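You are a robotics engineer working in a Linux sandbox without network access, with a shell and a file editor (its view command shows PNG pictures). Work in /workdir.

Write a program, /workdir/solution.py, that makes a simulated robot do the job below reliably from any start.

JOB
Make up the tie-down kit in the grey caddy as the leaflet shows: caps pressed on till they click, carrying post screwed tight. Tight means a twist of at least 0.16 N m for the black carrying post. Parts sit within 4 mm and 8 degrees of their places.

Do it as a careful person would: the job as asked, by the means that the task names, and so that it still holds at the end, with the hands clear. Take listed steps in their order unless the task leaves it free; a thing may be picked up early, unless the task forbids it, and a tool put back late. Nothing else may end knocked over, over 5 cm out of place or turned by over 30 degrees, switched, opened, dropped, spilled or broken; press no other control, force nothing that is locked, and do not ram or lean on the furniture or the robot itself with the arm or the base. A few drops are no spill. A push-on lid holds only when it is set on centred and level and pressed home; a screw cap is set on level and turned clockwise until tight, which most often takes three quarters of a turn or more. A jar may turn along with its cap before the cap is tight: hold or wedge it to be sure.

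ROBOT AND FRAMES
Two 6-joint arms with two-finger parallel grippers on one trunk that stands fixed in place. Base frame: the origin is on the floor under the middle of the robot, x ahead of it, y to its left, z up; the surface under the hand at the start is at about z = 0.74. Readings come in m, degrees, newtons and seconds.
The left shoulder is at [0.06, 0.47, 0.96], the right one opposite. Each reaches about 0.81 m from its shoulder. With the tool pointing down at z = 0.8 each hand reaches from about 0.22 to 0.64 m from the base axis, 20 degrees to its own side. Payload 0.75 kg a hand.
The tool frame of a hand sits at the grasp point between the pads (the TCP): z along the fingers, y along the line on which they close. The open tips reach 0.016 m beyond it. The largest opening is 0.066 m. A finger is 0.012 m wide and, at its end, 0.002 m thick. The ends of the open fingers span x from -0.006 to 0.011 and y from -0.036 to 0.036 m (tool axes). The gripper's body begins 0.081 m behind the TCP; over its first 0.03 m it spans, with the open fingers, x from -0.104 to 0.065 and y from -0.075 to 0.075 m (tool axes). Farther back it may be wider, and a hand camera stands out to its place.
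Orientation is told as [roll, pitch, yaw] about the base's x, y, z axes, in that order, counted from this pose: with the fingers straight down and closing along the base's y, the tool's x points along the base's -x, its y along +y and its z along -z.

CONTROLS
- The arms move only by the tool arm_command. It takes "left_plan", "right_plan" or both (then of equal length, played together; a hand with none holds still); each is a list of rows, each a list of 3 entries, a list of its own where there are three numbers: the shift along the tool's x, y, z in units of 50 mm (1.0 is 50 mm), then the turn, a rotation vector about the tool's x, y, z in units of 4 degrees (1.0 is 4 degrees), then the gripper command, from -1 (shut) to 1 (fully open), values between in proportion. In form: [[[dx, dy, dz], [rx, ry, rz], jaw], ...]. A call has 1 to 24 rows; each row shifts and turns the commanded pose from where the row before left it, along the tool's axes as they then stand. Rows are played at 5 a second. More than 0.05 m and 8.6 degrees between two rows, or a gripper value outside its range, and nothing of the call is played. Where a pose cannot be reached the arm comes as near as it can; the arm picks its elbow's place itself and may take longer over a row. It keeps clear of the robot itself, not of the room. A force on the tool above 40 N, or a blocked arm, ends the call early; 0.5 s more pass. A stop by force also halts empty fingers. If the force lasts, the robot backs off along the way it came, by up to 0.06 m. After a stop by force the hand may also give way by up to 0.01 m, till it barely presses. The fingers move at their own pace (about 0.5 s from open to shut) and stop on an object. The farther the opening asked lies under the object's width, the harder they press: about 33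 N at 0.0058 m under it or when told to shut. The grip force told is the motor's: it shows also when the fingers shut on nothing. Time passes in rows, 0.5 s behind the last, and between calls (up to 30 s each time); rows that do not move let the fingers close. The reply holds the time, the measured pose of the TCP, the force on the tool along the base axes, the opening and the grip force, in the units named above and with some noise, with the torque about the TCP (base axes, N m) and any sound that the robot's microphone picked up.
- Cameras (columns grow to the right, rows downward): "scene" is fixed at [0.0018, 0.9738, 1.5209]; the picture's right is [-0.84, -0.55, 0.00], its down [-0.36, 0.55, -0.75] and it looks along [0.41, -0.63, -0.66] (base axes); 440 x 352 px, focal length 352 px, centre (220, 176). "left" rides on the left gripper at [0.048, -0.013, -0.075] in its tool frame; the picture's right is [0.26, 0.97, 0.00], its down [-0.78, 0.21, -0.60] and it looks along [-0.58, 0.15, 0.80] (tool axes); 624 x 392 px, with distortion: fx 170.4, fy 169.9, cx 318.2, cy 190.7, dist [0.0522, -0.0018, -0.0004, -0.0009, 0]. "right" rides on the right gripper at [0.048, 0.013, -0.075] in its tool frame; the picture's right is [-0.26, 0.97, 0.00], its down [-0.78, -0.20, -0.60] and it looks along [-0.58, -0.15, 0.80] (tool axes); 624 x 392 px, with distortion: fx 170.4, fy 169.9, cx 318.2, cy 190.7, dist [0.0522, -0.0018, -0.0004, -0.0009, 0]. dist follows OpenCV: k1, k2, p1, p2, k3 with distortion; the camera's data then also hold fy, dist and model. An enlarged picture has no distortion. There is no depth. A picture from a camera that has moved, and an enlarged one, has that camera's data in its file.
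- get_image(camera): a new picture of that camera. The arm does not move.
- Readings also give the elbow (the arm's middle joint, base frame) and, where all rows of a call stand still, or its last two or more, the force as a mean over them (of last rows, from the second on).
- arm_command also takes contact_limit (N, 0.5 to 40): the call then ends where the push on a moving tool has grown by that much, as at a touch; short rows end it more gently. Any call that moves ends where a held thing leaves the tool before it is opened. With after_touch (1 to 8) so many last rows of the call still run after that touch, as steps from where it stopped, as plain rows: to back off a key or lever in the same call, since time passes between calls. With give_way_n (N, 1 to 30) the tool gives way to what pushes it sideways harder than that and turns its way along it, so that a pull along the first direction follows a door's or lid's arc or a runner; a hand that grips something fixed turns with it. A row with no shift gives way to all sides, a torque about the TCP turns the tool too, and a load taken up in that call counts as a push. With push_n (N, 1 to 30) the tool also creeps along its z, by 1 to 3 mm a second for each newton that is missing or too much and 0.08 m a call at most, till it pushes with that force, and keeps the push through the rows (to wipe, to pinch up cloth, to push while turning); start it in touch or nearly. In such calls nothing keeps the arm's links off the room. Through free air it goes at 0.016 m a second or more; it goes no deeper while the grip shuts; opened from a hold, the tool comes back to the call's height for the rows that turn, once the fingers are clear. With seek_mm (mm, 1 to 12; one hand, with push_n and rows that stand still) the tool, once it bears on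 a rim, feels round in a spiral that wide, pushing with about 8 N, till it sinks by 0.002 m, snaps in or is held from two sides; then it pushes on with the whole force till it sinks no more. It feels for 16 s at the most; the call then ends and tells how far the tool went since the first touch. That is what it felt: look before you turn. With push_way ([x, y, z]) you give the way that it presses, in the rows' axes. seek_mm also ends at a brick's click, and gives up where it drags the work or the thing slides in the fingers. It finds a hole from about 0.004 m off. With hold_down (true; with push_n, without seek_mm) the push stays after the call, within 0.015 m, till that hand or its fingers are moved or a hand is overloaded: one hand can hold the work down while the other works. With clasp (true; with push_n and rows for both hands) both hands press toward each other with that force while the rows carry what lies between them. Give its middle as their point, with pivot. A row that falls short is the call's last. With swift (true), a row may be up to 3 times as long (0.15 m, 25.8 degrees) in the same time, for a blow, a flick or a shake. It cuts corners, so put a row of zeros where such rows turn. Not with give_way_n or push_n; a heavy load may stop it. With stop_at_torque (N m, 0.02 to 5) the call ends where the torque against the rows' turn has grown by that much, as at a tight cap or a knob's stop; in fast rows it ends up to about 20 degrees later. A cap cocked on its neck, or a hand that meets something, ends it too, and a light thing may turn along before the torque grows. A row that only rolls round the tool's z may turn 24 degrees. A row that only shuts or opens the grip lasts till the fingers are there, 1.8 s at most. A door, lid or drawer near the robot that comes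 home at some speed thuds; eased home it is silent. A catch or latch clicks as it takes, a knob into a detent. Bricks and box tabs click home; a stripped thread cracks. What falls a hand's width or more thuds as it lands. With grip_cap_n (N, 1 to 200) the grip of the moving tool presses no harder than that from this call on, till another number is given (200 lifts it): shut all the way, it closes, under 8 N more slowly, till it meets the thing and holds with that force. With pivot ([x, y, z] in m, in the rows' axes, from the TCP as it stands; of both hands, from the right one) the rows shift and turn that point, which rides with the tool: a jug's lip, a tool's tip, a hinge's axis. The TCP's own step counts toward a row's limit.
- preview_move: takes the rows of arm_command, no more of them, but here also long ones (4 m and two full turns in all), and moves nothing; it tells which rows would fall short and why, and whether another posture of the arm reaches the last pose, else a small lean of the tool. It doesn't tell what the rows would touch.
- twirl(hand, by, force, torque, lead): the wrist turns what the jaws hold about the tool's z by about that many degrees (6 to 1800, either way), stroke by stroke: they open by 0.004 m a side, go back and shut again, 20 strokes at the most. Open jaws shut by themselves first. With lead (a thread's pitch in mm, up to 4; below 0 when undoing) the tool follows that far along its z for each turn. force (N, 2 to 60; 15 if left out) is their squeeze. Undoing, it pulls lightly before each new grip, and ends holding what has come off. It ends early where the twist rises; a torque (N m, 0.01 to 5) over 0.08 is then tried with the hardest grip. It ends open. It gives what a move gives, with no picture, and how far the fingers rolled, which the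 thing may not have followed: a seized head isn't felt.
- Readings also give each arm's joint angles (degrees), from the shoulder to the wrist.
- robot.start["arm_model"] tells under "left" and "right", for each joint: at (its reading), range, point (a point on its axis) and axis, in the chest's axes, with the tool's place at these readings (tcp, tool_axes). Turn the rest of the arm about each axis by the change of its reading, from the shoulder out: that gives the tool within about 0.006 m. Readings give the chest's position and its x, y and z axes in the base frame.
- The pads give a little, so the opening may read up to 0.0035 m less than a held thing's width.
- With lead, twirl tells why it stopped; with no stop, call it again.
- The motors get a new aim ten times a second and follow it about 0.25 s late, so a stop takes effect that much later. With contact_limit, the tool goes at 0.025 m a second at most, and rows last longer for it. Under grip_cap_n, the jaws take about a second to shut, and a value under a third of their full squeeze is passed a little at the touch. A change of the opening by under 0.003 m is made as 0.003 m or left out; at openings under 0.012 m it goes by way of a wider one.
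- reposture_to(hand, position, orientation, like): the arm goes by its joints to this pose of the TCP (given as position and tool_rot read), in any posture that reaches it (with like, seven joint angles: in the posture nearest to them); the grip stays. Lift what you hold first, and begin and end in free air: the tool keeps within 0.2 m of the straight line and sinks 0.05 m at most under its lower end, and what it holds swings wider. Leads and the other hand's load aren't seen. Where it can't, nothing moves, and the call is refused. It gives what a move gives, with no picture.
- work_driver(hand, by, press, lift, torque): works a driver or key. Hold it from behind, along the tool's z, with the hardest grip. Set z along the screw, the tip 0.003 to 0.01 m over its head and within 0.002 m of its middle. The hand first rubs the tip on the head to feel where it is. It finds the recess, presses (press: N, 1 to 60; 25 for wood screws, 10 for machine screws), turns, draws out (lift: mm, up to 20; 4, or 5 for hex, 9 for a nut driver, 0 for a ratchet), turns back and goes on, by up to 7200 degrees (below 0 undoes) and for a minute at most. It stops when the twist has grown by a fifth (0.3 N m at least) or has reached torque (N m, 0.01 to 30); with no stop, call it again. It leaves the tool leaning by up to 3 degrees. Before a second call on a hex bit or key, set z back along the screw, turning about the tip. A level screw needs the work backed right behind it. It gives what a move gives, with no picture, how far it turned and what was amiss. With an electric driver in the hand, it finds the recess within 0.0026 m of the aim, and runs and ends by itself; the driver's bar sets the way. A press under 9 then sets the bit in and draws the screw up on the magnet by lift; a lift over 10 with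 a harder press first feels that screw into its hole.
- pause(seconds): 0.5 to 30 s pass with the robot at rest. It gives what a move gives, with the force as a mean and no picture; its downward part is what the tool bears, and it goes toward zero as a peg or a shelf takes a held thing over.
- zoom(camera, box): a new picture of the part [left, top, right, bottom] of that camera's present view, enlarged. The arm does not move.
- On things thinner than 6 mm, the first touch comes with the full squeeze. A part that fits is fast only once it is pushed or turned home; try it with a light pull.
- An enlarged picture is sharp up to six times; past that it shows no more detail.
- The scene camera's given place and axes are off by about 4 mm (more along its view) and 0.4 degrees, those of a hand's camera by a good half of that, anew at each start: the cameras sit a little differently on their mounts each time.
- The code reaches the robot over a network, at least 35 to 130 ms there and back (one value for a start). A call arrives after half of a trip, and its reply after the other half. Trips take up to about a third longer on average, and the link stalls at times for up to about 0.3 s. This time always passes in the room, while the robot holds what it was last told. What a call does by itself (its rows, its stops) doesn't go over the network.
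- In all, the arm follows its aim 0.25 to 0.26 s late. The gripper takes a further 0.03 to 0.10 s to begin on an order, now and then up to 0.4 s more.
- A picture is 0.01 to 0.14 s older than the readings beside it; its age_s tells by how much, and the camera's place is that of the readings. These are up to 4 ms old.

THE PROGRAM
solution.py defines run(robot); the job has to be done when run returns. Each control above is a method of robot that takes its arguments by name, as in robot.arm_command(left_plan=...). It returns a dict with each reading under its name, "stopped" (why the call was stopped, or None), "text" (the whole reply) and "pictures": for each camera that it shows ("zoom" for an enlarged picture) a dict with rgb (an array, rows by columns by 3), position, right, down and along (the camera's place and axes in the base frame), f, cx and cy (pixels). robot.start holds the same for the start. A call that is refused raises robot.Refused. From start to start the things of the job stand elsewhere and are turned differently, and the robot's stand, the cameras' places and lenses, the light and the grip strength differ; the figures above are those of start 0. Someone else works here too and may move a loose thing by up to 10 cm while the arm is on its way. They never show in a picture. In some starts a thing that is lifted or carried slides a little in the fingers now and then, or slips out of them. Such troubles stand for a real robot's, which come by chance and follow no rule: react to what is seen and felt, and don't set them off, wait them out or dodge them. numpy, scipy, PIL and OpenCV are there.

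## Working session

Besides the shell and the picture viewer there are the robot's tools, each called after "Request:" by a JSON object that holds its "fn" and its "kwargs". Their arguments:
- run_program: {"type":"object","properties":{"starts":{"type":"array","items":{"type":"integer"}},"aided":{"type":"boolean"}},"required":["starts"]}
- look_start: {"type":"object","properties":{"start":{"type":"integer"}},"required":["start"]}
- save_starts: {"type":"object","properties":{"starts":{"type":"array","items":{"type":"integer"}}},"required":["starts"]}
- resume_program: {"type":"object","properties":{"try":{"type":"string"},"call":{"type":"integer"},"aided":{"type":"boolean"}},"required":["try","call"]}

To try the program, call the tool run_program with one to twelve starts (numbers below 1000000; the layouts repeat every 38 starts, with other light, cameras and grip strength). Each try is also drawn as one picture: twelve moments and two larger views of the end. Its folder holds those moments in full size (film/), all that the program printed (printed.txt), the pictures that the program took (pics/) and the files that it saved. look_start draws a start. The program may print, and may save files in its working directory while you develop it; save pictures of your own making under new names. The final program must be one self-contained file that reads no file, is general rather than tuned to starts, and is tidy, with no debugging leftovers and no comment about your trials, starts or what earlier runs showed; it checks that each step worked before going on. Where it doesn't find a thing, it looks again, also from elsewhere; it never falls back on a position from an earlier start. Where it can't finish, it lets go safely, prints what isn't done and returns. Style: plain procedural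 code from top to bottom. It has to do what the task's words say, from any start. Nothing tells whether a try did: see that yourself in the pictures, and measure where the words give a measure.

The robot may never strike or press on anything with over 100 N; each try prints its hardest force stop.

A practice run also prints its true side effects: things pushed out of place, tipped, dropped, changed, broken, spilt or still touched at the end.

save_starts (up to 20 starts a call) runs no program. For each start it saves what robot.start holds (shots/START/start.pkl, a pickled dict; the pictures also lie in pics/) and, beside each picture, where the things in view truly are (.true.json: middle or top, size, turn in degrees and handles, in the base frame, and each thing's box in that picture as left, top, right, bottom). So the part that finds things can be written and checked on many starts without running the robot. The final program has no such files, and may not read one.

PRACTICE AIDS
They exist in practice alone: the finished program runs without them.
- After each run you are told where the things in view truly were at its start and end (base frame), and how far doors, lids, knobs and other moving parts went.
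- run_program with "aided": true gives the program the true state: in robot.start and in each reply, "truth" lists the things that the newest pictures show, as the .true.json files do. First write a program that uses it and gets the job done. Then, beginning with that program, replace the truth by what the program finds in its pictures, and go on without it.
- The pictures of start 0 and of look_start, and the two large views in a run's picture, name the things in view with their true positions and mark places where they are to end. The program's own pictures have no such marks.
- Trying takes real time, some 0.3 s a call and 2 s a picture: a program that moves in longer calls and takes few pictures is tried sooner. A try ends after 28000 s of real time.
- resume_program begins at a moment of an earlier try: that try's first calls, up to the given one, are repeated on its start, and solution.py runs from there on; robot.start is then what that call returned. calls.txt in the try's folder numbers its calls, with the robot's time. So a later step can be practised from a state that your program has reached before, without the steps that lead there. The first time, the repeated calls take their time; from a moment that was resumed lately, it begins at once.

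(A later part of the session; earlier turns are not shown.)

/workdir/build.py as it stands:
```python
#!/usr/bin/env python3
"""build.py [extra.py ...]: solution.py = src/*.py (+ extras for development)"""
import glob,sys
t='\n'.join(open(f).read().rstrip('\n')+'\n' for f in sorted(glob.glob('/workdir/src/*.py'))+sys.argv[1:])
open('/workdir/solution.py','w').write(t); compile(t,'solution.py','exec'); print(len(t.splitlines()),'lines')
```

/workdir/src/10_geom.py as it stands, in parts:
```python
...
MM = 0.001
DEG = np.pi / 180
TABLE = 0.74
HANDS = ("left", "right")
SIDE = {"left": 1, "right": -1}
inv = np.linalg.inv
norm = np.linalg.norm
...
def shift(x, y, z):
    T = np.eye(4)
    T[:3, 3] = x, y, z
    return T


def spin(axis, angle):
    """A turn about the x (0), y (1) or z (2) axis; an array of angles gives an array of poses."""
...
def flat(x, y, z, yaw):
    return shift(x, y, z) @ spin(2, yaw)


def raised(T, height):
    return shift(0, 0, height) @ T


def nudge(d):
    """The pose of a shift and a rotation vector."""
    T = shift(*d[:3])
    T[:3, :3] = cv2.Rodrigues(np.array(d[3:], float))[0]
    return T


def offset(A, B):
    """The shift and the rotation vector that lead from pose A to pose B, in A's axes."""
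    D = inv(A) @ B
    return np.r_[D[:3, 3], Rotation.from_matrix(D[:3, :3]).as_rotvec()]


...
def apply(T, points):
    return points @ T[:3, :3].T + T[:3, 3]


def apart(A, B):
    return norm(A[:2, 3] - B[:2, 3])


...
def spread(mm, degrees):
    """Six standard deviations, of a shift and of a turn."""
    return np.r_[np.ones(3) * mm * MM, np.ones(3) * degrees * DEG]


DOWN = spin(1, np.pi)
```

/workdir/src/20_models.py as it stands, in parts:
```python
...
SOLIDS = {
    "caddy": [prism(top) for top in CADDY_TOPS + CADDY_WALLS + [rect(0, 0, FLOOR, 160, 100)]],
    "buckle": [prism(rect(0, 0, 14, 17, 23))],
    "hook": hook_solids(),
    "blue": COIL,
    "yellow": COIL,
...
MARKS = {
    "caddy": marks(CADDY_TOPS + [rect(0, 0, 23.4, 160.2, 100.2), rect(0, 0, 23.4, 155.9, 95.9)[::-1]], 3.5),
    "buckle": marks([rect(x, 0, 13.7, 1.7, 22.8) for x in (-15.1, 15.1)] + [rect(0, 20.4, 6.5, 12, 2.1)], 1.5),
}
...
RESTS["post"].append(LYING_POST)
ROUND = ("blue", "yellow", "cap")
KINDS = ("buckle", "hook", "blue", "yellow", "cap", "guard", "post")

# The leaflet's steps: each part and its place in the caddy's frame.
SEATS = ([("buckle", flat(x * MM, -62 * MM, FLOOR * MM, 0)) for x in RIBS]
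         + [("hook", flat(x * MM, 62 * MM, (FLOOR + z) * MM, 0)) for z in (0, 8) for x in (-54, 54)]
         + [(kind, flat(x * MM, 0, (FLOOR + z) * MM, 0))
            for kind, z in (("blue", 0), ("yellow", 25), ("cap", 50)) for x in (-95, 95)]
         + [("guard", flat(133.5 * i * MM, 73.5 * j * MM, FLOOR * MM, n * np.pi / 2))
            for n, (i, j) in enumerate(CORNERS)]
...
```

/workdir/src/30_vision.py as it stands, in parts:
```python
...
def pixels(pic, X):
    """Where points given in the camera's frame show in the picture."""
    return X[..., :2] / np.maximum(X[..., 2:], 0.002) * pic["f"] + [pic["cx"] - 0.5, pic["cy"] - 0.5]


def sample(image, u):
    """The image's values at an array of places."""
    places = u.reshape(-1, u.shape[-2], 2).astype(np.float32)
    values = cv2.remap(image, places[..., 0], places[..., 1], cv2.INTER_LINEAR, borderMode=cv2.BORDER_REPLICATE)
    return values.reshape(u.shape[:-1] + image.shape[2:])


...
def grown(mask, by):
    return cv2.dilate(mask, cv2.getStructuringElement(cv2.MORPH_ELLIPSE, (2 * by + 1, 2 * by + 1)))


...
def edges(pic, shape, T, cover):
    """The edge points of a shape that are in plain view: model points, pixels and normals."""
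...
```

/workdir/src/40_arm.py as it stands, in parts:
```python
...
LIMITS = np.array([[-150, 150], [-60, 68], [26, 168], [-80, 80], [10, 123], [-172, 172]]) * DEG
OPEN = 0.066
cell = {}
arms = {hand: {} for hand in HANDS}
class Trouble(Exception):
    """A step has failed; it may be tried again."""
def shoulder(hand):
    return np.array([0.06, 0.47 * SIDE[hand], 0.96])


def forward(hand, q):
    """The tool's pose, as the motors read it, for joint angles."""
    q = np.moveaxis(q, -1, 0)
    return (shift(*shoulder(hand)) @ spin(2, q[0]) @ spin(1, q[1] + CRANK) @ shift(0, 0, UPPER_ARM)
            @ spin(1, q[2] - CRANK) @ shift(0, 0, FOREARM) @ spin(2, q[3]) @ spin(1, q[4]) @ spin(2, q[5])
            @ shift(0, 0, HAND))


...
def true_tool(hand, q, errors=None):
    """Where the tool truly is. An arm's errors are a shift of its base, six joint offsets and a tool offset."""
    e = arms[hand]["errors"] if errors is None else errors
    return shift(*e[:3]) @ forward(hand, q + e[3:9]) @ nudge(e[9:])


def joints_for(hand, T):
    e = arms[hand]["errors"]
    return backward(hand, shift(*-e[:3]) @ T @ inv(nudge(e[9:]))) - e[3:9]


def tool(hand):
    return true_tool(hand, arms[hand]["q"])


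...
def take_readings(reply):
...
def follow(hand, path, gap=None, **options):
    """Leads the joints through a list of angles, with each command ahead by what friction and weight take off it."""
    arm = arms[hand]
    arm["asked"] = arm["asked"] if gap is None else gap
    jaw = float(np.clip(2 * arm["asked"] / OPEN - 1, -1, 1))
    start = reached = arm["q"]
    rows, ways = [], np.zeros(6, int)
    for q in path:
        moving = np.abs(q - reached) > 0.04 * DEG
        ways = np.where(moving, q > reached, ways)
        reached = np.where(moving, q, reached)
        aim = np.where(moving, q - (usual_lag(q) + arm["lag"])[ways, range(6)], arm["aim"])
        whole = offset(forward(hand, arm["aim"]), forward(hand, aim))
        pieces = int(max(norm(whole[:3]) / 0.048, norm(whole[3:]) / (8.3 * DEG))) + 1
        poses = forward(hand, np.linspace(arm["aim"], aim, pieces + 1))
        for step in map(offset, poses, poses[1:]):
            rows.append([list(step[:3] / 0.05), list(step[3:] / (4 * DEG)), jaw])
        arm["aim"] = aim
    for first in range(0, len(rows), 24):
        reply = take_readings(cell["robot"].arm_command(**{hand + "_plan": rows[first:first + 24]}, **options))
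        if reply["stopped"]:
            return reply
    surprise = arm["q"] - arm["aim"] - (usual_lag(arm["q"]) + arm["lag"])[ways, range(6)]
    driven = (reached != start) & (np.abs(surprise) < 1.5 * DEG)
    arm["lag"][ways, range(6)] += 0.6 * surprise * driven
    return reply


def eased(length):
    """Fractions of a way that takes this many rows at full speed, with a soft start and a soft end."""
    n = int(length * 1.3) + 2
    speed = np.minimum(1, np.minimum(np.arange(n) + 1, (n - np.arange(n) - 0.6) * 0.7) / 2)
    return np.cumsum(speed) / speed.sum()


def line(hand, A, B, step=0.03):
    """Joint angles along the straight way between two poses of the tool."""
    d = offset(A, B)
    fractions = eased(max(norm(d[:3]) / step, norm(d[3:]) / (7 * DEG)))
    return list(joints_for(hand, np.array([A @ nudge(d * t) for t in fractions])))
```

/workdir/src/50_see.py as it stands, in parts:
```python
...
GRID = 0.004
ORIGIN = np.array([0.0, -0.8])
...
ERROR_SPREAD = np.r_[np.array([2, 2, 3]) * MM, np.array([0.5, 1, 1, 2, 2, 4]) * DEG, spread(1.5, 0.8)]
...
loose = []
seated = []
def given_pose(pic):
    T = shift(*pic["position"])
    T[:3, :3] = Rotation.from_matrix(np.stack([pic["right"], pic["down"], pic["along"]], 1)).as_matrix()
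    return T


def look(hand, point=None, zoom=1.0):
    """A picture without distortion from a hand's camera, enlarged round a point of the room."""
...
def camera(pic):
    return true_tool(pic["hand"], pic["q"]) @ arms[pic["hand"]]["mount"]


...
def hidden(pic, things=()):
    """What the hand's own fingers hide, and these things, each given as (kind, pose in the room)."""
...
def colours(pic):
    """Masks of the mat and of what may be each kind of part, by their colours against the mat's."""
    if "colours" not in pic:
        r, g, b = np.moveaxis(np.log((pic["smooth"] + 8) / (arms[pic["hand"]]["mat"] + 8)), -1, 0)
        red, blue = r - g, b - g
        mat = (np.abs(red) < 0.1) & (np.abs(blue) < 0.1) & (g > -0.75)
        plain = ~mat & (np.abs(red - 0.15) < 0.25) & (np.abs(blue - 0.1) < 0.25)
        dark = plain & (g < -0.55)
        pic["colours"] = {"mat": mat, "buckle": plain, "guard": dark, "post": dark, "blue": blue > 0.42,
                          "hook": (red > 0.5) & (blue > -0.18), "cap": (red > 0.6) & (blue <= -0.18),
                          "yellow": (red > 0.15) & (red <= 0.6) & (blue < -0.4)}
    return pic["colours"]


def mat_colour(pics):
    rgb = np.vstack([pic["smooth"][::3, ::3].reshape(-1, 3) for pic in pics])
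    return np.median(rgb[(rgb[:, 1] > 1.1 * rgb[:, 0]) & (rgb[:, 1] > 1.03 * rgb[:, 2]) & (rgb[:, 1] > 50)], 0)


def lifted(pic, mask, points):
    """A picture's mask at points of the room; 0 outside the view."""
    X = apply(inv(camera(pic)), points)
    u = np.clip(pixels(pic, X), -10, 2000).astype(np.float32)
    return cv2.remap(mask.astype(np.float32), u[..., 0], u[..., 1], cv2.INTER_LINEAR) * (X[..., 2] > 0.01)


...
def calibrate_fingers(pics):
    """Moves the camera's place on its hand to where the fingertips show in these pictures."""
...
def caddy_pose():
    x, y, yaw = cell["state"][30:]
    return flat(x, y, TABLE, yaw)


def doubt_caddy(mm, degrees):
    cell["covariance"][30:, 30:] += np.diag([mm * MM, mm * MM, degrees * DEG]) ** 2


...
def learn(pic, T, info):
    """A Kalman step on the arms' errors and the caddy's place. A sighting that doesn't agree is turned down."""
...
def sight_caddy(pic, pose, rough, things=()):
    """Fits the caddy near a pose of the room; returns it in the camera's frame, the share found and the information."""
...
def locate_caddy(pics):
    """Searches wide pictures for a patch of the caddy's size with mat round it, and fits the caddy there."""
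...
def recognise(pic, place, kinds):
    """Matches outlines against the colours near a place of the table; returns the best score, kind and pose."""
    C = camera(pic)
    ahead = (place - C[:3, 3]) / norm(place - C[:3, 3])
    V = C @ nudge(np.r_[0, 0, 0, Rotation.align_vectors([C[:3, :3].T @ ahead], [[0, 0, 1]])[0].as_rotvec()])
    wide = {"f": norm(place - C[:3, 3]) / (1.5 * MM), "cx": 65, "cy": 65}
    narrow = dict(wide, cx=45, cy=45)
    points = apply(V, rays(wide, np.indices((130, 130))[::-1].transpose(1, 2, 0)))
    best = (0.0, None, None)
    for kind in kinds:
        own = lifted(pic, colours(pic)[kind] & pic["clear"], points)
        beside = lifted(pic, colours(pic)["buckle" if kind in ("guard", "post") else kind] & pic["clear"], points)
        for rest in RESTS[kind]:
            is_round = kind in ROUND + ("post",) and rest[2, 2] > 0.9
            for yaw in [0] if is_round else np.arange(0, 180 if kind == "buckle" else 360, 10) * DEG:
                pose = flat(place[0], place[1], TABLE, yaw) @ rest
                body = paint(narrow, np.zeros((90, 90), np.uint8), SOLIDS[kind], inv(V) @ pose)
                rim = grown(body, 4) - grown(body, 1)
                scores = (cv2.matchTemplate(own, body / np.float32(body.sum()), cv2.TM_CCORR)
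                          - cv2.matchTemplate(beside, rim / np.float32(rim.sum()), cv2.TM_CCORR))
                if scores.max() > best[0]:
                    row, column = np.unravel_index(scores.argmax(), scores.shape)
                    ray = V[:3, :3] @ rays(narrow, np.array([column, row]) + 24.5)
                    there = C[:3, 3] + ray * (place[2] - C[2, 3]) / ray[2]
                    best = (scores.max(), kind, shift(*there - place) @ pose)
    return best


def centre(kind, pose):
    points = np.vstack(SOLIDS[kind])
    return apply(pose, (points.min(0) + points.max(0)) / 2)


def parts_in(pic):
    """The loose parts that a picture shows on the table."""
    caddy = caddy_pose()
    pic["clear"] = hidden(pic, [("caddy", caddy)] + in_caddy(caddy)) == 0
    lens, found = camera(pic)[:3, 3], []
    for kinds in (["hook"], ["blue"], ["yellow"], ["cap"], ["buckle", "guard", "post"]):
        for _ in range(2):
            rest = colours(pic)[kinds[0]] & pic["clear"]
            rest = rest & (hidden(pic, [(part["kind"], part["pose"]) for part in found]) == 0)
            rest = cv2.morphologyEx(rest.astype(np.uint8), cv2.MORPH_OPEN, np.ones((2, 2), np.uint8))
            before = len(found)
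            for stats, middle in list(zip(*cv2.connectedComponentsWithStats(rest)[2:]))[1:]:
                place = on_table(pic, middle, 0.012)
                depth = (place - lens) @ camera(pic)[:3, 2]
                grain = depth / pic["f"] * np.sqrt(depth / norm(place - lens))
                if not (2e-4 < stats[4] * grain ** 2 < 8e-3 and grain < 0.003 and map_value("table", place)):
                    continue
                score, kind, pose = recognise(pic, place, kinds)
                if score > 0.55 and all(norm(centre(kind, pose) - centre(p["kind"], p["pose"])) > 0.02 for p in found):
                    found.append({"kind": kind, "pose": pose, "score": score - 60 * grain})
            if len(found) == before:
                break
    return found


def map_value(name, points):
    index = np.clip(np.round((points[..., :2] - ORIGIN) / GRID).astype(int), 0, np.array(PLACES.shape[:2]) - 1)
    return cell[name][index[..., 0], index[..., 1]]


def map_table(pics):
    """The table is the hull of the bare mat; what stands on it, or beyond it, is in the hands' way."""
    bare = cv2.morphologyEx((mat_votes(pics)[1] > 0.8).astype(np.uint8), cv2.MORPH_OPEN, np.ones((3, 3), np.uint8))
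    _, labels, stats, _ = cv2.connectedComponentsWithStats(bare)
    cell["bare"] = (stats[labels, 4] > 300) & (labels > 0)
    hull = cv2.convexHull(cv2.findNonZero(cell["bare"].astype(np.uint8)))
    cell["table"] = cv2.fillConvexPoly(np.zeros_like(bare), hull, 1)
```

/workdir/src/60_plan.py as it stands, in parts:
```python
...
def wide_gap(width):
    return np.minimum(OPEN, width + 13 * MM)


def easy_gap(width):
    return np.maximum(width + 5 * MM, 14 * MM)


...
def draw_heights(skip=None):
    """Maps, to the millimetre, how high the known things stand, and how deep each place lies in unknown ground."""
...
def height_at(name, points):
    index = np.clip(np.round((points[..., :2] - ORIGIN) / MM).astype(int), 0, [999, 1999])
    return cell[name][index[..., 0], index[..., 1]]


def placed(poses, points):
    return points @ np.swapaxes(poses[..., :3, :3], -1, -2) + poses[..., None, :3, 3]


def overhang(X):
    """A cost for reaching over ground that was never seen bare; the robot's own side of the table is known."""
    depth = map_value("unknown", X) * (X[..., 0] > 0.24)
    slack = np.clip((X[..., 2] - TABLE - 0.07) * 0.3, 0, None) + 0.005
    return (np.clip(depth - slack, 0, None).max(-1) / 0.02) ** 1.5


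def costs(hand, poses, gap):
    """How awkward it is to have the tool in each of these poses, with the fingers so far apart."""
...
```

```bash
cd /workdir; python3 - <<'E'
s=open('src/40_arm.py').read()
s=s.replace('''        if reply["stopped"]:
            return reply
''','''        if reply["stopped"]:
            arm["aim"] = arm["q"]
            raise Trouble(f"the {hand} arm was stopped: {reply['stopped']}")
''')
s+='''

def sweep(hand, a, b):
    """Joint angles along the even way between two postures."""
    far = norm(forward(hand, a)[:3, 3] - forward(hand, b)[:3, 3])
    return [a + (b - a) * t for t in eased(max(far / 0.035, np.abs(b - a).max() / (7.5 * DEG)))]


def move(hand, goal, gap=None, tries=1, within=0.8 * MM, step=0.03):
    """Moves the tool straight to a pose, and again while the readings show it off by more than within."""
    for _ in range(tries):
        reply = follow(hand, line(hand, tool(hand), goal, step), gap)
        miss = tool(hand)[:3, 3] - goal[:3, 3]
        if norm(miss[:2]) < within and abs(miss[2]) < 2 * within:
            break
    return reply


def stay(hand, rows=1, gap=None):
    """Lets the arm come to rest, or the fingers move."""
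    return follow(hand, [arms[hand]["q"]] * rows, gap)
'''
open('src/40_arm.py','w').write(s)

s=open('src/50_see.py').read()
s=s.replace('''        pic["colours"] = {"mat": mat, "buckle": plain, "guard": dark, "post": dark, "blue": blue > 0.42,''','''        pic["colours"] = {"mat": mat, "buckle": plain, "guard": dark, "post": dark, "black": plain & (g < -1.15), "blue": blue > 0.42,''')
s=s.replace('''        beside = lifted(pic, colours(pic)["buckle" if kind in ("guard", "post") else kind] & pic["clear"], points)
''','''        beside = own
        if kind in PLAIN:
            beside = lifted(pic, ~colours(pic)["mat"] & pic["clear"], points)
        if kind == "buckle":
            own = own - 0.4 * lifted(pic, colours(pic)["black"] & pic["clear"], points)
''')
s=s.replace('''["cap"], ["buckle", "guard", "post"]):''','''["cap"], PLAIN):''')
s=s.replace('''def map_value(name, points):''','''def forget(part):
    loose[:] = [other for other in loose if other is not part]


def note_parts(pic):
    """Adds what a picture shows to the list of loose parts, and strikes out those where it shows bare mat."""
    found = parts_in(pic)
    for part in list(loose):
        middle = centre(part["kind"], part["pose"])
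        points = np.vstack([apply(part["pose"], solid).mean(0) for solid in SOLIDS[part["kind"]]] + [middle])
        points = points[:, None] + (np.indices((3, 3, 1)).reshape(3, -1).T - [1, 1, 0]) * 4 * MM
        if lifted(pic, colours(pic)["mat"] & pic["clear"], points).mean() > 0.95 and norm(middle - camera(pic)[:3, 3]) < 0.45:
            forget(part)
    for part in found:
        rivals = [other for other in loose
                  if norm(centre(other["kind"], other["pose"]) - centre(part["kind"], part["pose"])) < 0.033]
        if all(part["score"] > other["score"] for other in rivals):
            for other in rivals:
                forget(other)
            loose.append(part)


def lever_first(pic, T):
    """Whether a buckle fitted at T lies the other way round: its slot's end differs in colour from the lever."""
    ends = []
    for y in (0, 15, -15):
        points = np.array([[(x, y + along, 12) for x in range(-8, 9, 2)] for along in range(-4, 5)]) * MM
        r, g, b = np.log(sample(pic["smooth"], pixels(pic, apply(T, points))).reshape(-1, 3).T + 8)
        ends.append(np.stack([3 * (r - g), 3 * (b - g), g], 1))
    lever = np.median(ends[0], 0)
    return norm(ends[1] - lever, axis=1).mean() < norm(ends[2] - lever, axis=1).mean()


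def inspect(hand, part):
    """Measures a loose part's pose in a close picture; False if it isn't where it was."""
    kind, place = part["kind"], centre(part["kind"], part["pose"])
    pic = look(hand, place, 1.9)
    pic["clear"] = hidden(pic, [("caddy", caddy_pose())]) == 0
    score, seen, pose = recognise(pic, place, PLAIN if kind in PLAIN else [kind])
    if score < 0.5 or seen != kind:
        return False
    view, cover = inv(camera(pic)), hidden(pic)
    level = inv(pose) @ shift(*centre(kind, pose))
    sigma = np.r_[5 * MM, 5 * MM, 1.5 * MM, 0.5 * DEG, 0.5 * DEG, 8 * DEG]
    T, found, _ = fit(pic, kind, view @ pose, cover, sigma, (10, 7, 4, 2.5, 2), level)
    if kind == "buckle" and lever_first(pic, T):
        T, found, _ = fit(pic, kind, T @ spin(2, np.pi), cover, sigma, (6, 4, 2.5, 2), level)
    part.update(pose=camera(pic) @ T, score=score)
    return found > 0.4


def map_value(name, points):''')
open('src/50_see.py','w').write(s)
s=open('src/20_models.py').read()
s=s.replace('''ROUND = ("blue", "yellow", "cap")
''','''ROUND = ("blue", "yellow", "cap")
PLAIN = ("buckle", "guard", "post")
''')
open('src/20_models.py','w').write(s)
E
cat > src/70_do.py <<'E'

# ---------------------------------------------------------------- getting about and looking round

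VIEWS = {"left": ((-25, 0.28, 10), (0, 0.3, 10), (0, 0.5, 20), (-25, 0.52, 20), (-50, 0.55, 15), (-60, 0.35, 10)),
         "right": ((-20, 0.3, 10), (-20, 0.5, 20), (-42, 0.55, 20), (-60, 0.55, 20), (-55, 0.35, 10))}


def posture(hand, outward, radius, tilt, z=1.0):
    """A pose of the tool in its arm's plane; outward and tilt are in degrees."""
    x, y, _ = shoulder(hand)
    return flat(x, y, z, outward * SIDE[hand] * DEG) @ shift(radius, 0, 0) @ spin(1, -tilt * DEG) @ DOWN


def within_limits(q):
    return np.clip(q, LIMITS[:, 0], LIMITS[:, 1])


def swing(hand, goal, gap=None):
    """Goes by the joints to a pose high above the table, from another one."""
    arms[hand]["parked"] = False
    follow(hand, sweep(hand, arms[hand]["q"], joints_for(hand, goal)), gap)


def travel(hand, goal, gap=None):
    """Lifts the hand and its load over all that stands in the way, and brings it down at the goal."""
    arm = arms[hand]
    points = HAND_POINTS + OPENING * max(arm["gap"], gap or 0)
    if arm["load"]:
        points = np.vstack([points, apply(arm["load"]["held"], np.vstack(SOLIDS[arm["load"]["kind"]])[::3])])
    start, routes = tool(hand), []
    for height in (0.03, 0.06, 0.09, 0.12, 0.16, 0.22):
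        ends = [raised(T, max(0, TABLE + height - apply(T, points)[:, 2].min())) for T in (start, goal)]
        a, b = (within_limits(joints_for(hand, T)) for T in ends)
        t = np.linspace(0, 1, 25)[:, None]
        for tuck in (0, 12 * DEG, 24 * DEG):
            bend = np.array([0, -1, 1.1, 0, -0.1, 0]) * tuck
            X = placed(true_tool(hand, a + (b - a) * t + bend * np.sin(np.pi * t)), points)
            close = (X[..., 2] - TABLE < height_at("around", X) + 0.015).any(-1)
            routes.append((5 * close.sum() + 4 * overhang(X).mean() + 3 * height + tuck, len(routes), ends, a, b, bend))
    _, _, ends, a, b, bend = min(routes)
    across = sweep(hand, a, b)
    across = [q + bend * np.sin(np.pi * norm(q - a) / (norm(b - a) + 1e-9)) for q in across]
    up, down = (line(hand, A, B) if norm(A - B) > 2 * MM else [] for A, B in ((start, ends[0]), (ends[1], goal)))
    arm["parked"] = False
    follow(hand, within_limits(np.array(up + across + down)), gap)


def park(hand):
    if not arms[hand]["parked"]:
        (travel if "heights" in cell else swing)(hand, posture(hand, -5, 0.25, 0, 1.03))
        arms[hand]["parked"] = True


def clear_way_for(hand):
    park(HANDS[1 - HANDS.index(hand)])


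def look_round(hand):
    """Wide pictures from high above this hand's half of the table."""
    clear_way_for(hand)
    pics = []
    for view in VIEWS[hand]:
        (travel if "heights" in cell else swing)(hand, posture(hand, *view), OPEN)
        stay(hand)
        pics.append(look(hand))
        if "mat" not in arms[hand]:
            arms[hand]["tips"].append(look(hand, tool(hand)[:3, 3], 2.2))
    if "mat" not in arms[hand]:
        arms[hand]["mat"] = mat_colour(pics)
        calibrate_fingers(arms[hand]["tips"])
    return pics


def learn_from(pic):
    if lifted(pic, hidden(pic) == 0, apply(caddy_pose(), MARKS["caddy"][0])[None]).mean() > 0.3:
        T, found, info = sight_caddy(pic, caddy_pose(), True)
        return found > 0.45 and learn(pic, T, info)
    return False


def calibrate(hand):
    """Looks at the caddy from postures like those of the work, to learn how far off this arm's readings are."""
    clear_way_for(hand)
    middle = caddy_pose()[:3, 3]
    x, y = middle[:2] - shoulder(hand)[:2]
    for aside, short, tilt, roll, z in ((0, 0.1, 0, 0, 0.9), (8, 0.04, 10, 70, 0.88), (-8, 0.04, 10, -70, 0.88),
                                        (0, 0.12, 30, 0, 0.88), (0, 0.16, 15, 0, 0.87)):
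        outward = (np.arctan2(y, x) / DEG - aside) * SIDE[hand]
        radius = min(np.hypot(x, y) - short, 0.55 + 0.0033 * tilt)
        goal = posture(hand, outward, radius, tilt, z) @ spin(2, roll * DEG)
        if costs(hand, goal[None], OPEN)[0] < 5:
            travel(hand, goal)
            stay(hand)
            learn_from(look(hand, middle, 1.3))


def survey():
    """Finds the caddy, the loose parts and the bare table."""
    pics = look_round("right") + look_round("left")
    if not locate_caddy(pics):
        raise Trouble("the caddy wasn't found")
    for pic in pics:
        learn_from(pic)
    for hand in HANDS:
        if not arms[hand].get("calibrated"):
            map_table(pics)
            draw_heights()
            calibrate(hand)
            arms[hand]["calibrated"] = True
    map_table(pics)
    loose.clear()
    for pic in pics:
        note_parts(pic)
    for kind, pose in [("caddy", caddy_pose())] + [(part["kind"], part["pose"]) for part in loose]:
        clear_ground(kind, pose)


def clear_ground(kind, pose):
    """Ground that a known thing covers or hides isn't unknown."""
    hull = cv2.convexHull(np.round((apply(pose, np.vstack(SOLIDS[kind]))[:, :2] - ORIGIN) / GRID)[:, ::-1].astype(np.int32))
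    cell["bare"] |= (grown(cv2.fillConvexPoly(np.zeros_like(cell["table"]), hull, 1), 5) & cell["table"]) > 0


# ---------------------------------------------------------------- taking and setting down

def take(part, seat):
    """Picks a part up for the next leg of its way. Returns the hand and where the leg ends, as plan does."""
    kind, measured = part["kind"], None
    for _ in range(4):
        cost, hand, grasp, stop = plan(part, seat)
        if cost >= BLOCKED:
            raise Trouble(f"no way to take the {kind} to its place")
        goal = part["pose"] @ grasp["pose"]
        lookout = raised(goal @ shift(0, 0, -0.03), 0.018)
        near = offset(tool(hand), lookout)
        if measured == hand and norm(near[:3]) < 0.025 and norm(near[3:]) < 25 * DEG:
            break
        clear_way_for(hand)
        draw_heights()
        travel(hand, lookout, OPEN)
        stay(hand)
        if not inspect(hand, part):
            forget(part)
            note_parts(look(hand))
            raise Trouble(f"the {kind} isn't where it was")
        measured = hand
    goal = part["pose"] @ grasp["pose"]
    top = apply(part["pose"], np.vstack(SOLIDS[kind]))[:, 2].max()
    move(hand, raised(goal, top + 5 * MM - apply(goal, TIP)[:, 2].min()), wide_gap(grasp["width"]), 2, 1.5 * MM)
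    move(hand, goal, tries=2, step=0.008)
    stay(hand, 3, 0.0)
    if abs(arms[hand]["gap"] + 1 * MM - grasp["width"]) > (2.5 if grasp["width"] < 0.01 else 4.5) * MM:
        raise Trouble(f"the grip missed the {kind}")
    slip = offset(part["pose"] @ grasp["pose"], tool(hand))
    held = inv(grasp["pose"] @ nudge(slip * [1, 0, 1, 0, 1, 0]))
    arms[hand]["load"] = {"kind": kind, "held": held, "width": grasp["width"], "gap": arms[hand]["gap"]}
    forget(part)
    move(hand, raised(goal, 0.025), step=0.012)
    return hand, stop


def measure_load(pic):
    """Refits the held part's pose in the fingers."""
    arm = arms[pic["hand"]]
    load = arm["load"]
    if arm["gap"] < load["gap"] - 2.5 * MM:
        raise Trouble(f"the {load['kind']} has left the fingers")
    sigma = np.r_[2.5 * MM, 0.6 * MM, 2.5 * MM, 1.5 * DEG, 4 * DEG, 1.5 * DEG]
    T, found, _ = fit(pic, load["kind"], inv(arm["mount"]) @ load["held"], hidden(pic), sigma, (14, 10, 6, 4, 2.5, 2),
                      inv(load["held"]) @ shift(*PINCH))
    load["held"] = arm["mount"] @ T
    return found


def aim_for(hand, pose):
    """The pose for the held part, turned as suits the arm if it is round, and the cost of holding it there."""
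    load = arms[hand]["load"]
    poses = pose @ TURNS[load["kind"]]
    tools = poses @ inv(load["held"])
    cost = costs(hand, tools, easy_gap(load["width"]))
    best = (cost + 0.15 * np.abs(joints_for(hand, tools)[:, 5] - arms[hand]["q"][5])).argmin()
    return poses[best], cost[best]


def let_go(hand, rise):
    load = arms[hand]["load"]
    arms[hand]["load"] = None
    stay(hand, 3, easy_gap(load["width"]))
    move(hand, raised(tool(hand), rise), step=0.01)


def set_down(hand, stop):
    """Puts the held part on the table; returns it as a loose part."""
    load = arms[hand]["load"]
    pose = aim_for(hand, stop)[0]
    travel(hand, raised(pose, 0.02) @ inv(load["held"]))
    stay(hand)
    measure_load(look(hand, centre(load["kind"], tool(hand) @ load["held"]), 1.9))
    move(hand, raised(pose, 0.006) @ inv(load["held"]))
    move(hand, raised(pose, -0.5 * MM) @ inv(load["held"]), step=0.004)
    let_go(hand, 0.04)
    loose.append({"kind": load["kind"], "pose": pose, "score": 1.0})
    return loose[-1]


# ---------------------------------------------------------------- putting parts in

ENTRY = {"buckle": 20, "hook": 26, "blue": 67.5, "yellow": 67.5, "cap": 67.5, "guard": 23.5, "post": 22.5}


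def measure_both(hand):
    """One picture of the held part over the caddy; returns the caddy's pose as this hand finds it from here."""
    load = arms[hand]["load"]
    pic = look(hand, centre(load["kind"], tool(hand) @ load["held"]), 1.7)
    measure_load(pic)
    doubt_caddy(1.5, 0.5)
    T, found, info = sight_caddy(pic, caddy_pose(), False, [(load["kind"], tool(hand) @ load["held"])])
    if found < 0.35 or not learn(pic, T, info):
        raise Trouble("the caddy isn't where it was")
    return camera(pic) @ T


def misfit(kind, pose, seat):
    """How far a part is from its seat: sideways, upward, and by what angle."""
    d = offset(seat, pose)
    return norm(d[:2]), d[2], norm(d[3:5] if kind in ROUND + ("post",) else d[3:])


def insert(hand, seat):
    """Lowers the held part onto its seat, by what the hand's camera shows. Returns with the part still held."""
    load = arms[hand]["load"]
    kind, caddy = load["kind"], caddy_pose()
    entry = ENTRY[kind] * MM - seat[2, 3]
    seat = inv(caddy) @ aim_for(hand, caddy @ seat)[0]

    def over(height):
        return raised(caddy @ seat, height) @ inv(load["held"])

    draw_heights()
    travel(hand, over(entry + 0.014))
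    for _ in range(3):
        stay(hand)
        caddy = measure_both(hand)
        if apart(tool(hand), over(0)) > 3 * MM:
            move(hand, over(entry + 0.01))
            caddy = measure_both(hand)
        move(hand, over(entry + 0.004), tries=3, step=0.008)
        for height in (entry - 0.008, 0):
            move(hand, over(max(height, 0)), step=0.008)
            if tool(hand)[2, 3] > over(max(height, 0))[2, 3] + 4.5 * MM:
                break
        caddy = measure_both(hand)
        aside, above, angle = misfit(kind, tool(hand) @ load["held"], caddy @ seat)
        print(f"{kind}: {aside / MM:.1f} mm aside, {above / MM:.1f} mm above, {angle / DEG:.1f} degrees off its seat")
        if aside < 3 * MM and above < (10 if kind in ("cap", "post") else 4) * MM and angle < 7 * DEG:
            return caddy
        move(hand, raised(tool(hand), entry + 0.012 - above), step=0.012)
    raise Trouble(f"the {kind} didn't go onto its seat")
E
cat > src/90_run.py <<'E'

# ---------------------------------------------------------------- the job

def begin(robot):
    cell.clear()
    cell.update(robot=robot, state=np.zeros(33), covariance=np.diag(np.r_[ERROR_SPREAD, ERROR_SPREAD, 0, 0, 0] ** 2))
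    loose.clear()
    seated.clear()
    take_readings(robot.start)
    for n, hand in enumerate(HANDS):
        arm, lens = arms[hand], robot.start["pictures"][hand]
        mount = inv(forward(hand, arm["q"])) @ given_pose(lens)
        arm.update({"errors": cell["state"][15 * n:15 * n + 15], "lens": lens, "given mount": mount, "mount": mount,
                    "lag": np.zeros((2, 6)), "asked": OPEN, "load": None, "parked": False, "tips": []})
        resync(hand)
        move(hand, raised(tool(hand), max(0, 1.0 - tool(hand)[2, 3])))


def resync(hand):
    """Commands the pose that the arm has, so that the command is known again."""
    q = arms[hand]["q"]
    T = forward(hand, q)
    like = np.insert(q * [-SIDE[hand], 1, 1, -SIDE[hand], 1, -SIDE[hand]], 2, 0) / DEG
    angles = Rotation.from_matrix((T @ DOWN)[:3, :3]).as_euler("xyz", degrees=True)
    take_readings(cell["robot"].reposture_to(hand=hand, position=list(T[:3, 3]), orientation=list(angles), like=list(like)))
    arms[hand]["aim"] = q


def fit_in(kind, seat):
    """Brings one part of this kind to its seat."""
    parts = [part for part in loose if part["kind"] == kind]
    if not parts:
        survey()
        raise Trouble(f"no {kind} was in sight")
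    part = min(parts, key=lambda part: plan(part, seat)[0] - 5 * part["score"])
    for _ in range(4):
        hand, stop = take(part, seat)
        if stop is None:
            break
        part = set_down(hand, stop)
    insert(hand, seat)
    let_go(hand, 0.035)
    seated.append((kind, seat))


def recover():
    for hand in HANDS:
        if not arms[hand]["parked"]:
            if arms[hand]["load"] and arms[hand]["gap"] > 1.5 * MM:
                raise Trouble("held")
            arms[hand]["load"] = None
            stay(hand, 2, max(arms[hand]["gap"], 0.014))
            move(hand, raised(tool(hand), 0.05))
            resync(hand)


def run(robot):
    begin(robot)
    survey()
    for kind, seat in SEATS:
        for _ in range(4):
            try:
                fit_in(kind, seat)
                break
            except Trouble as trouble:
                print(trouble)
                recover()
    for hand in HANDS:
        park(hand)
E
cat > x/log.py <<'E'

# ======================== development harness
import pickle, traceback, builtins, time as _time
np.set_printoptions(precision=1, suppress=True, linewidth=200)
_L = dict(calls=[], fits=[], lag=[], n=0, npic=0, t=0, truth=[], out=[])
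def print(*a):
    _L['out'].append('#%d %.0fs ' % (_L['n'], _L['t']) + ' '.join(map(str, a)))
class _Rec:
    def __init__(s, r): s.r = r; s.start = r.start; s.Refused = r.Refused
    def __getattr__(s, name):
        def f(**k):
            r = getattr(s.r, name)(**k); _L['n'] += 1; _L['t'] = r.get('t', _L['t'])
            if 'truth' in r: _L['truth'] = r['truth']
            for p in r['pictures'].values(): p['call'] = _L['n']; p['truth'] = r.get('truth')
            _L['calls'].append((name, k, dict(r, pictures={c: {a: b for a, b in p.items() if a != 'rgb'} for c, p in r['pictures'].items()})))
            extra = [x for x in r if not x.startswith(('left', 'right', 'chest')) and x not in ('t', 'text', 'stopped', 'pictures', 'truth')]
            if extra or r['stopped']: print('   !', name, r['stopped'], {x: r[x] for x in extra})
            return r
        return f
_fit = fit
def fit(pic, kind, T, cover, sigma, *a, **k):
    res = _fit(pic, kind, T, cover, sigma, *a, **k)
    shape = k.get('shape') or MARKS.get(kind) or SOLIDS[kind]
    _L['fits'].append(dict(call=pic.get('call'), kind=kind, T0=T, T=res[0], found=float(res[1]), info=res[2], hand=pic['hand'], q=pic['q'], gap=pic['gap'], C=camera(pic),
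                           mount=arms[pic['hand']]['mount'], u=edges(pic, shape, res[0], cover)[1].astype(np.float32), truth=pic.get('truth'), by=traceback.extract_stack(limit=2)[0].name, sigma=sigma, args=a, cover=cv2.imencode('.png', cover)[1]))
    return res
_follow = follow
def follow(hand, path, *a, **k):
    q0 = arms[hand]['q']; r = _follow(hand, path, *a, **k)
    _L['lag'].append(dict(h=hand, call=_L['n'], q0=q0, before=path[-2] if len(path) > 1 else q0, goal=path[-1], q=arms[hand]['q'], aim=arms[hand]['aim'], F=r[hand + '_force'], load=bool(arms[hand]['load']), by=traceback.extract_stack(limit=3)[0].name))
    return r
_plan = plan
def plan(part, seat):
    r = _plan(part, seat)
    if traceback.extract_stack(limit=2)[0].name == 'take':
        G = part['pose'] @ r[2]['pose']
        print('  plan', part['kind'], centre(part['kind'], part['pose']) / MM, 'cost %.1f' % r[0], r[1], 'w%d' % round(r[2]['width'] / MM), 'tilt %.0f' % (np.arccos(-G[2, 2] * .9999) / DEG), 'stop', None if r[3] is None else r[3][:2, 3] / MM)
    return r
_survey = survey
def survey():
    _survey()
    print('survey', cell['state'][30:] / [MM, MM, DEG], ' '.join('%s(%.0f,%.0f|%.2f)' % (p['kind'], *centre(p['kind'], p['pose'])[:2] / MM, p['score']) for p in sorted(loose, key=lambda p: p['kind'])))
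    cv2.imwrite('map%d.png' % _L['n'], (cell['bare'] * 120 + cell['table'] * 100).astype(np.uint8))
    for h in HANDS: print('  ', h, arms[h]['errors'] / np.r_[MM, MM, MM, [DEG] * 6, spread(1, 1)], (arms[h]['mount'] - arms[h]['given mount'])[:3, 3] / MM)
_run = run
def run(robot):
    t0 = _time.time(); robot = _Rec(robot)
    try: globals().get('trial', _run)(robot)
    except Exception: print(traceback.format_exc())
    open('out.txt', 'w').write('\n'.join(_L['out']))
    pickle.dump(_L, open('L.pkl', 'wb'))
    builtins.print('seated', len(seated), 'real s', round(_time.time() - t0), _L['out'][-1][-300:])
E
cat > x/t1.py <<'E'
def trial(robot):
    SEATS[:] = SEATS[:12]
    _run(robot)
E
python3 build.py x/log.py x/t1.py
```

```text
1330 lines
```

Request:
{"fn": "run_program", "kwargs": {"starts": [0,14], "aided": true}}

```text
start 0: the program ran to its end; ended at 570 s after 271 calls; force stops 1, the hardest at 42 N; side effects: kit strap is still touched; picture: runs/011_start0/film.png
truly, at the start (base frame, m): grey strap caddy middle [0.454, 0.263, 0.775], turned -91.0 degrees; black corner guard middle [0.393, 0.643, 0.762], turned -57.0 degrees; blue strap coil middle [0.605, 0.59, 0.752], turned 178.0 degrees; red strap hook middle [0.497, 0.027, 0.744], turned -86.0 degrees; cam buckle middle [0.307, 0.323, 0.747], turned -15.0 degrees; black corner guard middle [0.482, 0.697, 0.762], turned 155.0 degrees; blue strap coil middle [0.509, 0.486, 0.752], turned -109.0 degrees; red strap hook middle [0.449, -0.122, 0.744], turned 124.0 degrees; cam buckle middle [0.397, -0.282, 0.747], turned -144.0 degrees; black corner guard middle [0.306, 0.683, 0.762], turned -162.0 degrees; yellow strap coil middle [0.633, 0.686, 0.752], turned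 -20.0 degrees; red strap hook middle [0.27, -0.09, 0.744], turned -87.0 degrees; cam buckle middle [0.597, -0.222, 0.747], turned -102.0 degrees; black corner guard middle [0.475, 0.611, 0.762], turned -82.0 degrees; yellow strap coil middle [0.388, 0.565, 0.752], turned 2.0 degrees; red strap hook middle [0.572, -0.12, 0.744], turned 48.0 degrees
truly, at the end (base frame, m): grey strap caddy middle [0.455, 0.263, 0.775], turned -91.0 degrees; black corner guard middle [0.393, 0.643, 0.762], turned -57.0 degrees; blue strap coil middle [0.456, 0.358, 0.76], turned 149.0 degrees; red strap hook middle [0.497, 0.027, 0.744], turned -86.0 degrees; cam buckle middle [0.307, 0.323, 0.747], turned -15.0 degrees; black corner guard middle [0.482, 0.697, 0.762], turned 155.0 degrees; blue strap coil middle [0.454, 0.168, 0.76], turned -155.0 degrees; red strap hook middle [0.449, -0.122, 0.744], turned 124.0 degrees; cam buckle middle [0.397, -0.282, 0.747], turned -144.0 degrees; black corner guard middle [0.306, 0.683, 0.762], turned -162.0 degrees; yellow strap coil middle [0.456, 0.167, 0.809], turned -78.0 degrees; red strap hook middle [0.27, -0.09, 0.744], turned -87.0 degrees; black corner guard middle [0.475, 0.611, 0.762], turned -82.0 degrees; yellow strap coil middle [0.456, 0.358, 0.785], turned -31.0 degrees; cam buckle middle [0.469, -0.265, 0.747], turned -177.0 degrees; orange spindle cap middle [0.393, 0.476, 0.748], turned -63.0 degrees
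seated 3 real s 555 al', _run)(robot)
         ~~~~~~~~~~~~~~~~~~~~~~~~~~~~^^^^^^^
  File "solution.py", line 1330, in trial
    _run(robot)
    ~~~~^^^^^^^
  File "solution.py", line 1271, in run
    recover()
    ~~~~~~~^^
  File "solution.py", line 1254, in recover
    raise Trouble("held")
<run_path>.Trouble: held

start 14: the program ran to its end; ended at 518 s after 321 calls; force stops 0; side effects: kit strap is still touched; picture: runs/011_start14/film.png
truly, at the start (base frame, m): grey strap caddy middle [0.46, 0.304, 0.775], turned 180.0 degrees; black corner guard middle [0.464, 0.589, 0.762], turned 45.0 degrees; blue strap coil middle [0.53, 0.796, 0.752], turned -91.0 degrees; red strap hook middle [0.432, 0.122, 0.744], turned -164.0 degrees; cam buckle middle [0.309, 0.139, 0.747], turned -179.0 degrees; black corner guard middle [0.283, 0.619, 0.762], turned 107.0 degrees; blue strap coil middle [0.493, 0.475, 0.752], turned -46.0 degrees; red strap hook middle [0.463, 0.016, 0.744], turned -79.0 degrees; cam buckle middle [0.412, -0.186, 0.747], turned 173.0 degrees; black corner guard middle [0.421, 0.884, 0.762], turned -119.0 degrees; yellow strap coil middle [0.604, 0.514, 0.752], turned -2.0 degrees; red strap hook middle [0.559, 0.078, 0.744], turned 122.0 degrees; cam buckle middle [0.341, -0.113, 0.747], turned -55.0 degrees; black corner guard middle [0.308, 0.484, 0.762], turned 9.0 degrees; yellow strap coil middle [0.416, 0.711, 0.752], turned 82.0 degrees; red strap hook middle [0.58, -0.138, 0.744], turned 100.0 degrees
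truly, at the end (base frame, m): grey strap caddy middle [0.455, 0.304, 0.775], turned -180.0 degrees; black corner guard middle [0.464, 0.589, 0.762], turned 45.0 degrees; blue strap coil middle [0.53, 0.796, 0.752], turned -91.0 degrees; red strap hook middle [0.51, 0.243, 0.752], turned -179.0 degrees; cam buckle middle [0.531, 0.367, 0.755], turned -177.0 degrees; black corner guard middle [0.283, 0.619, 0.762], turned 107.0 degrees; blue strap coil middle [0.552, 0.302, 0.838], turned -75.0 degrees; red strap hook middle [0.402, 0.242, 0.752], turned -179.0 degrees; cam buckle middle [0.481, 0.366, 0.755], turned -178.0 degrees; black corner guard middle [0.421, 0.884, 0.762], turned -119.0 degrees; yellow strap coil middle [0.604, 0.514, 0.752], turned -2.0 degrees; red strap hook middle [0.51, 0.242, 0.76], turned -179.0 degrees; cam buckle middle [0.341, -0.113, 0.747], turned -55.0 degrees; black corner guard middle [0.308, 0.484, 0.762], turned 9.0 degrees; yellow strap coil middle [0.416, 0.711, 0.752], turned 82.0 degrees; red strap hook middle [0.403, 0.241, 0.76], turned -179.0 degrees
seated 6 real s 474 al', _run)(robot)
         ~~~~~~~~~~~~~~~~~~~~~~~~~~~~^^^^^^^
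  File "solution.py", line 1330, in trial
    _run(robot)
    ~~~~^^^^^^^
  File "solution.py", line 1271, in run
    recover()
    ~~~~~~~^^
  File "solution.py", line 1254, in recover
    raise Trouble("held")
<run_path>.Trouble: held
```

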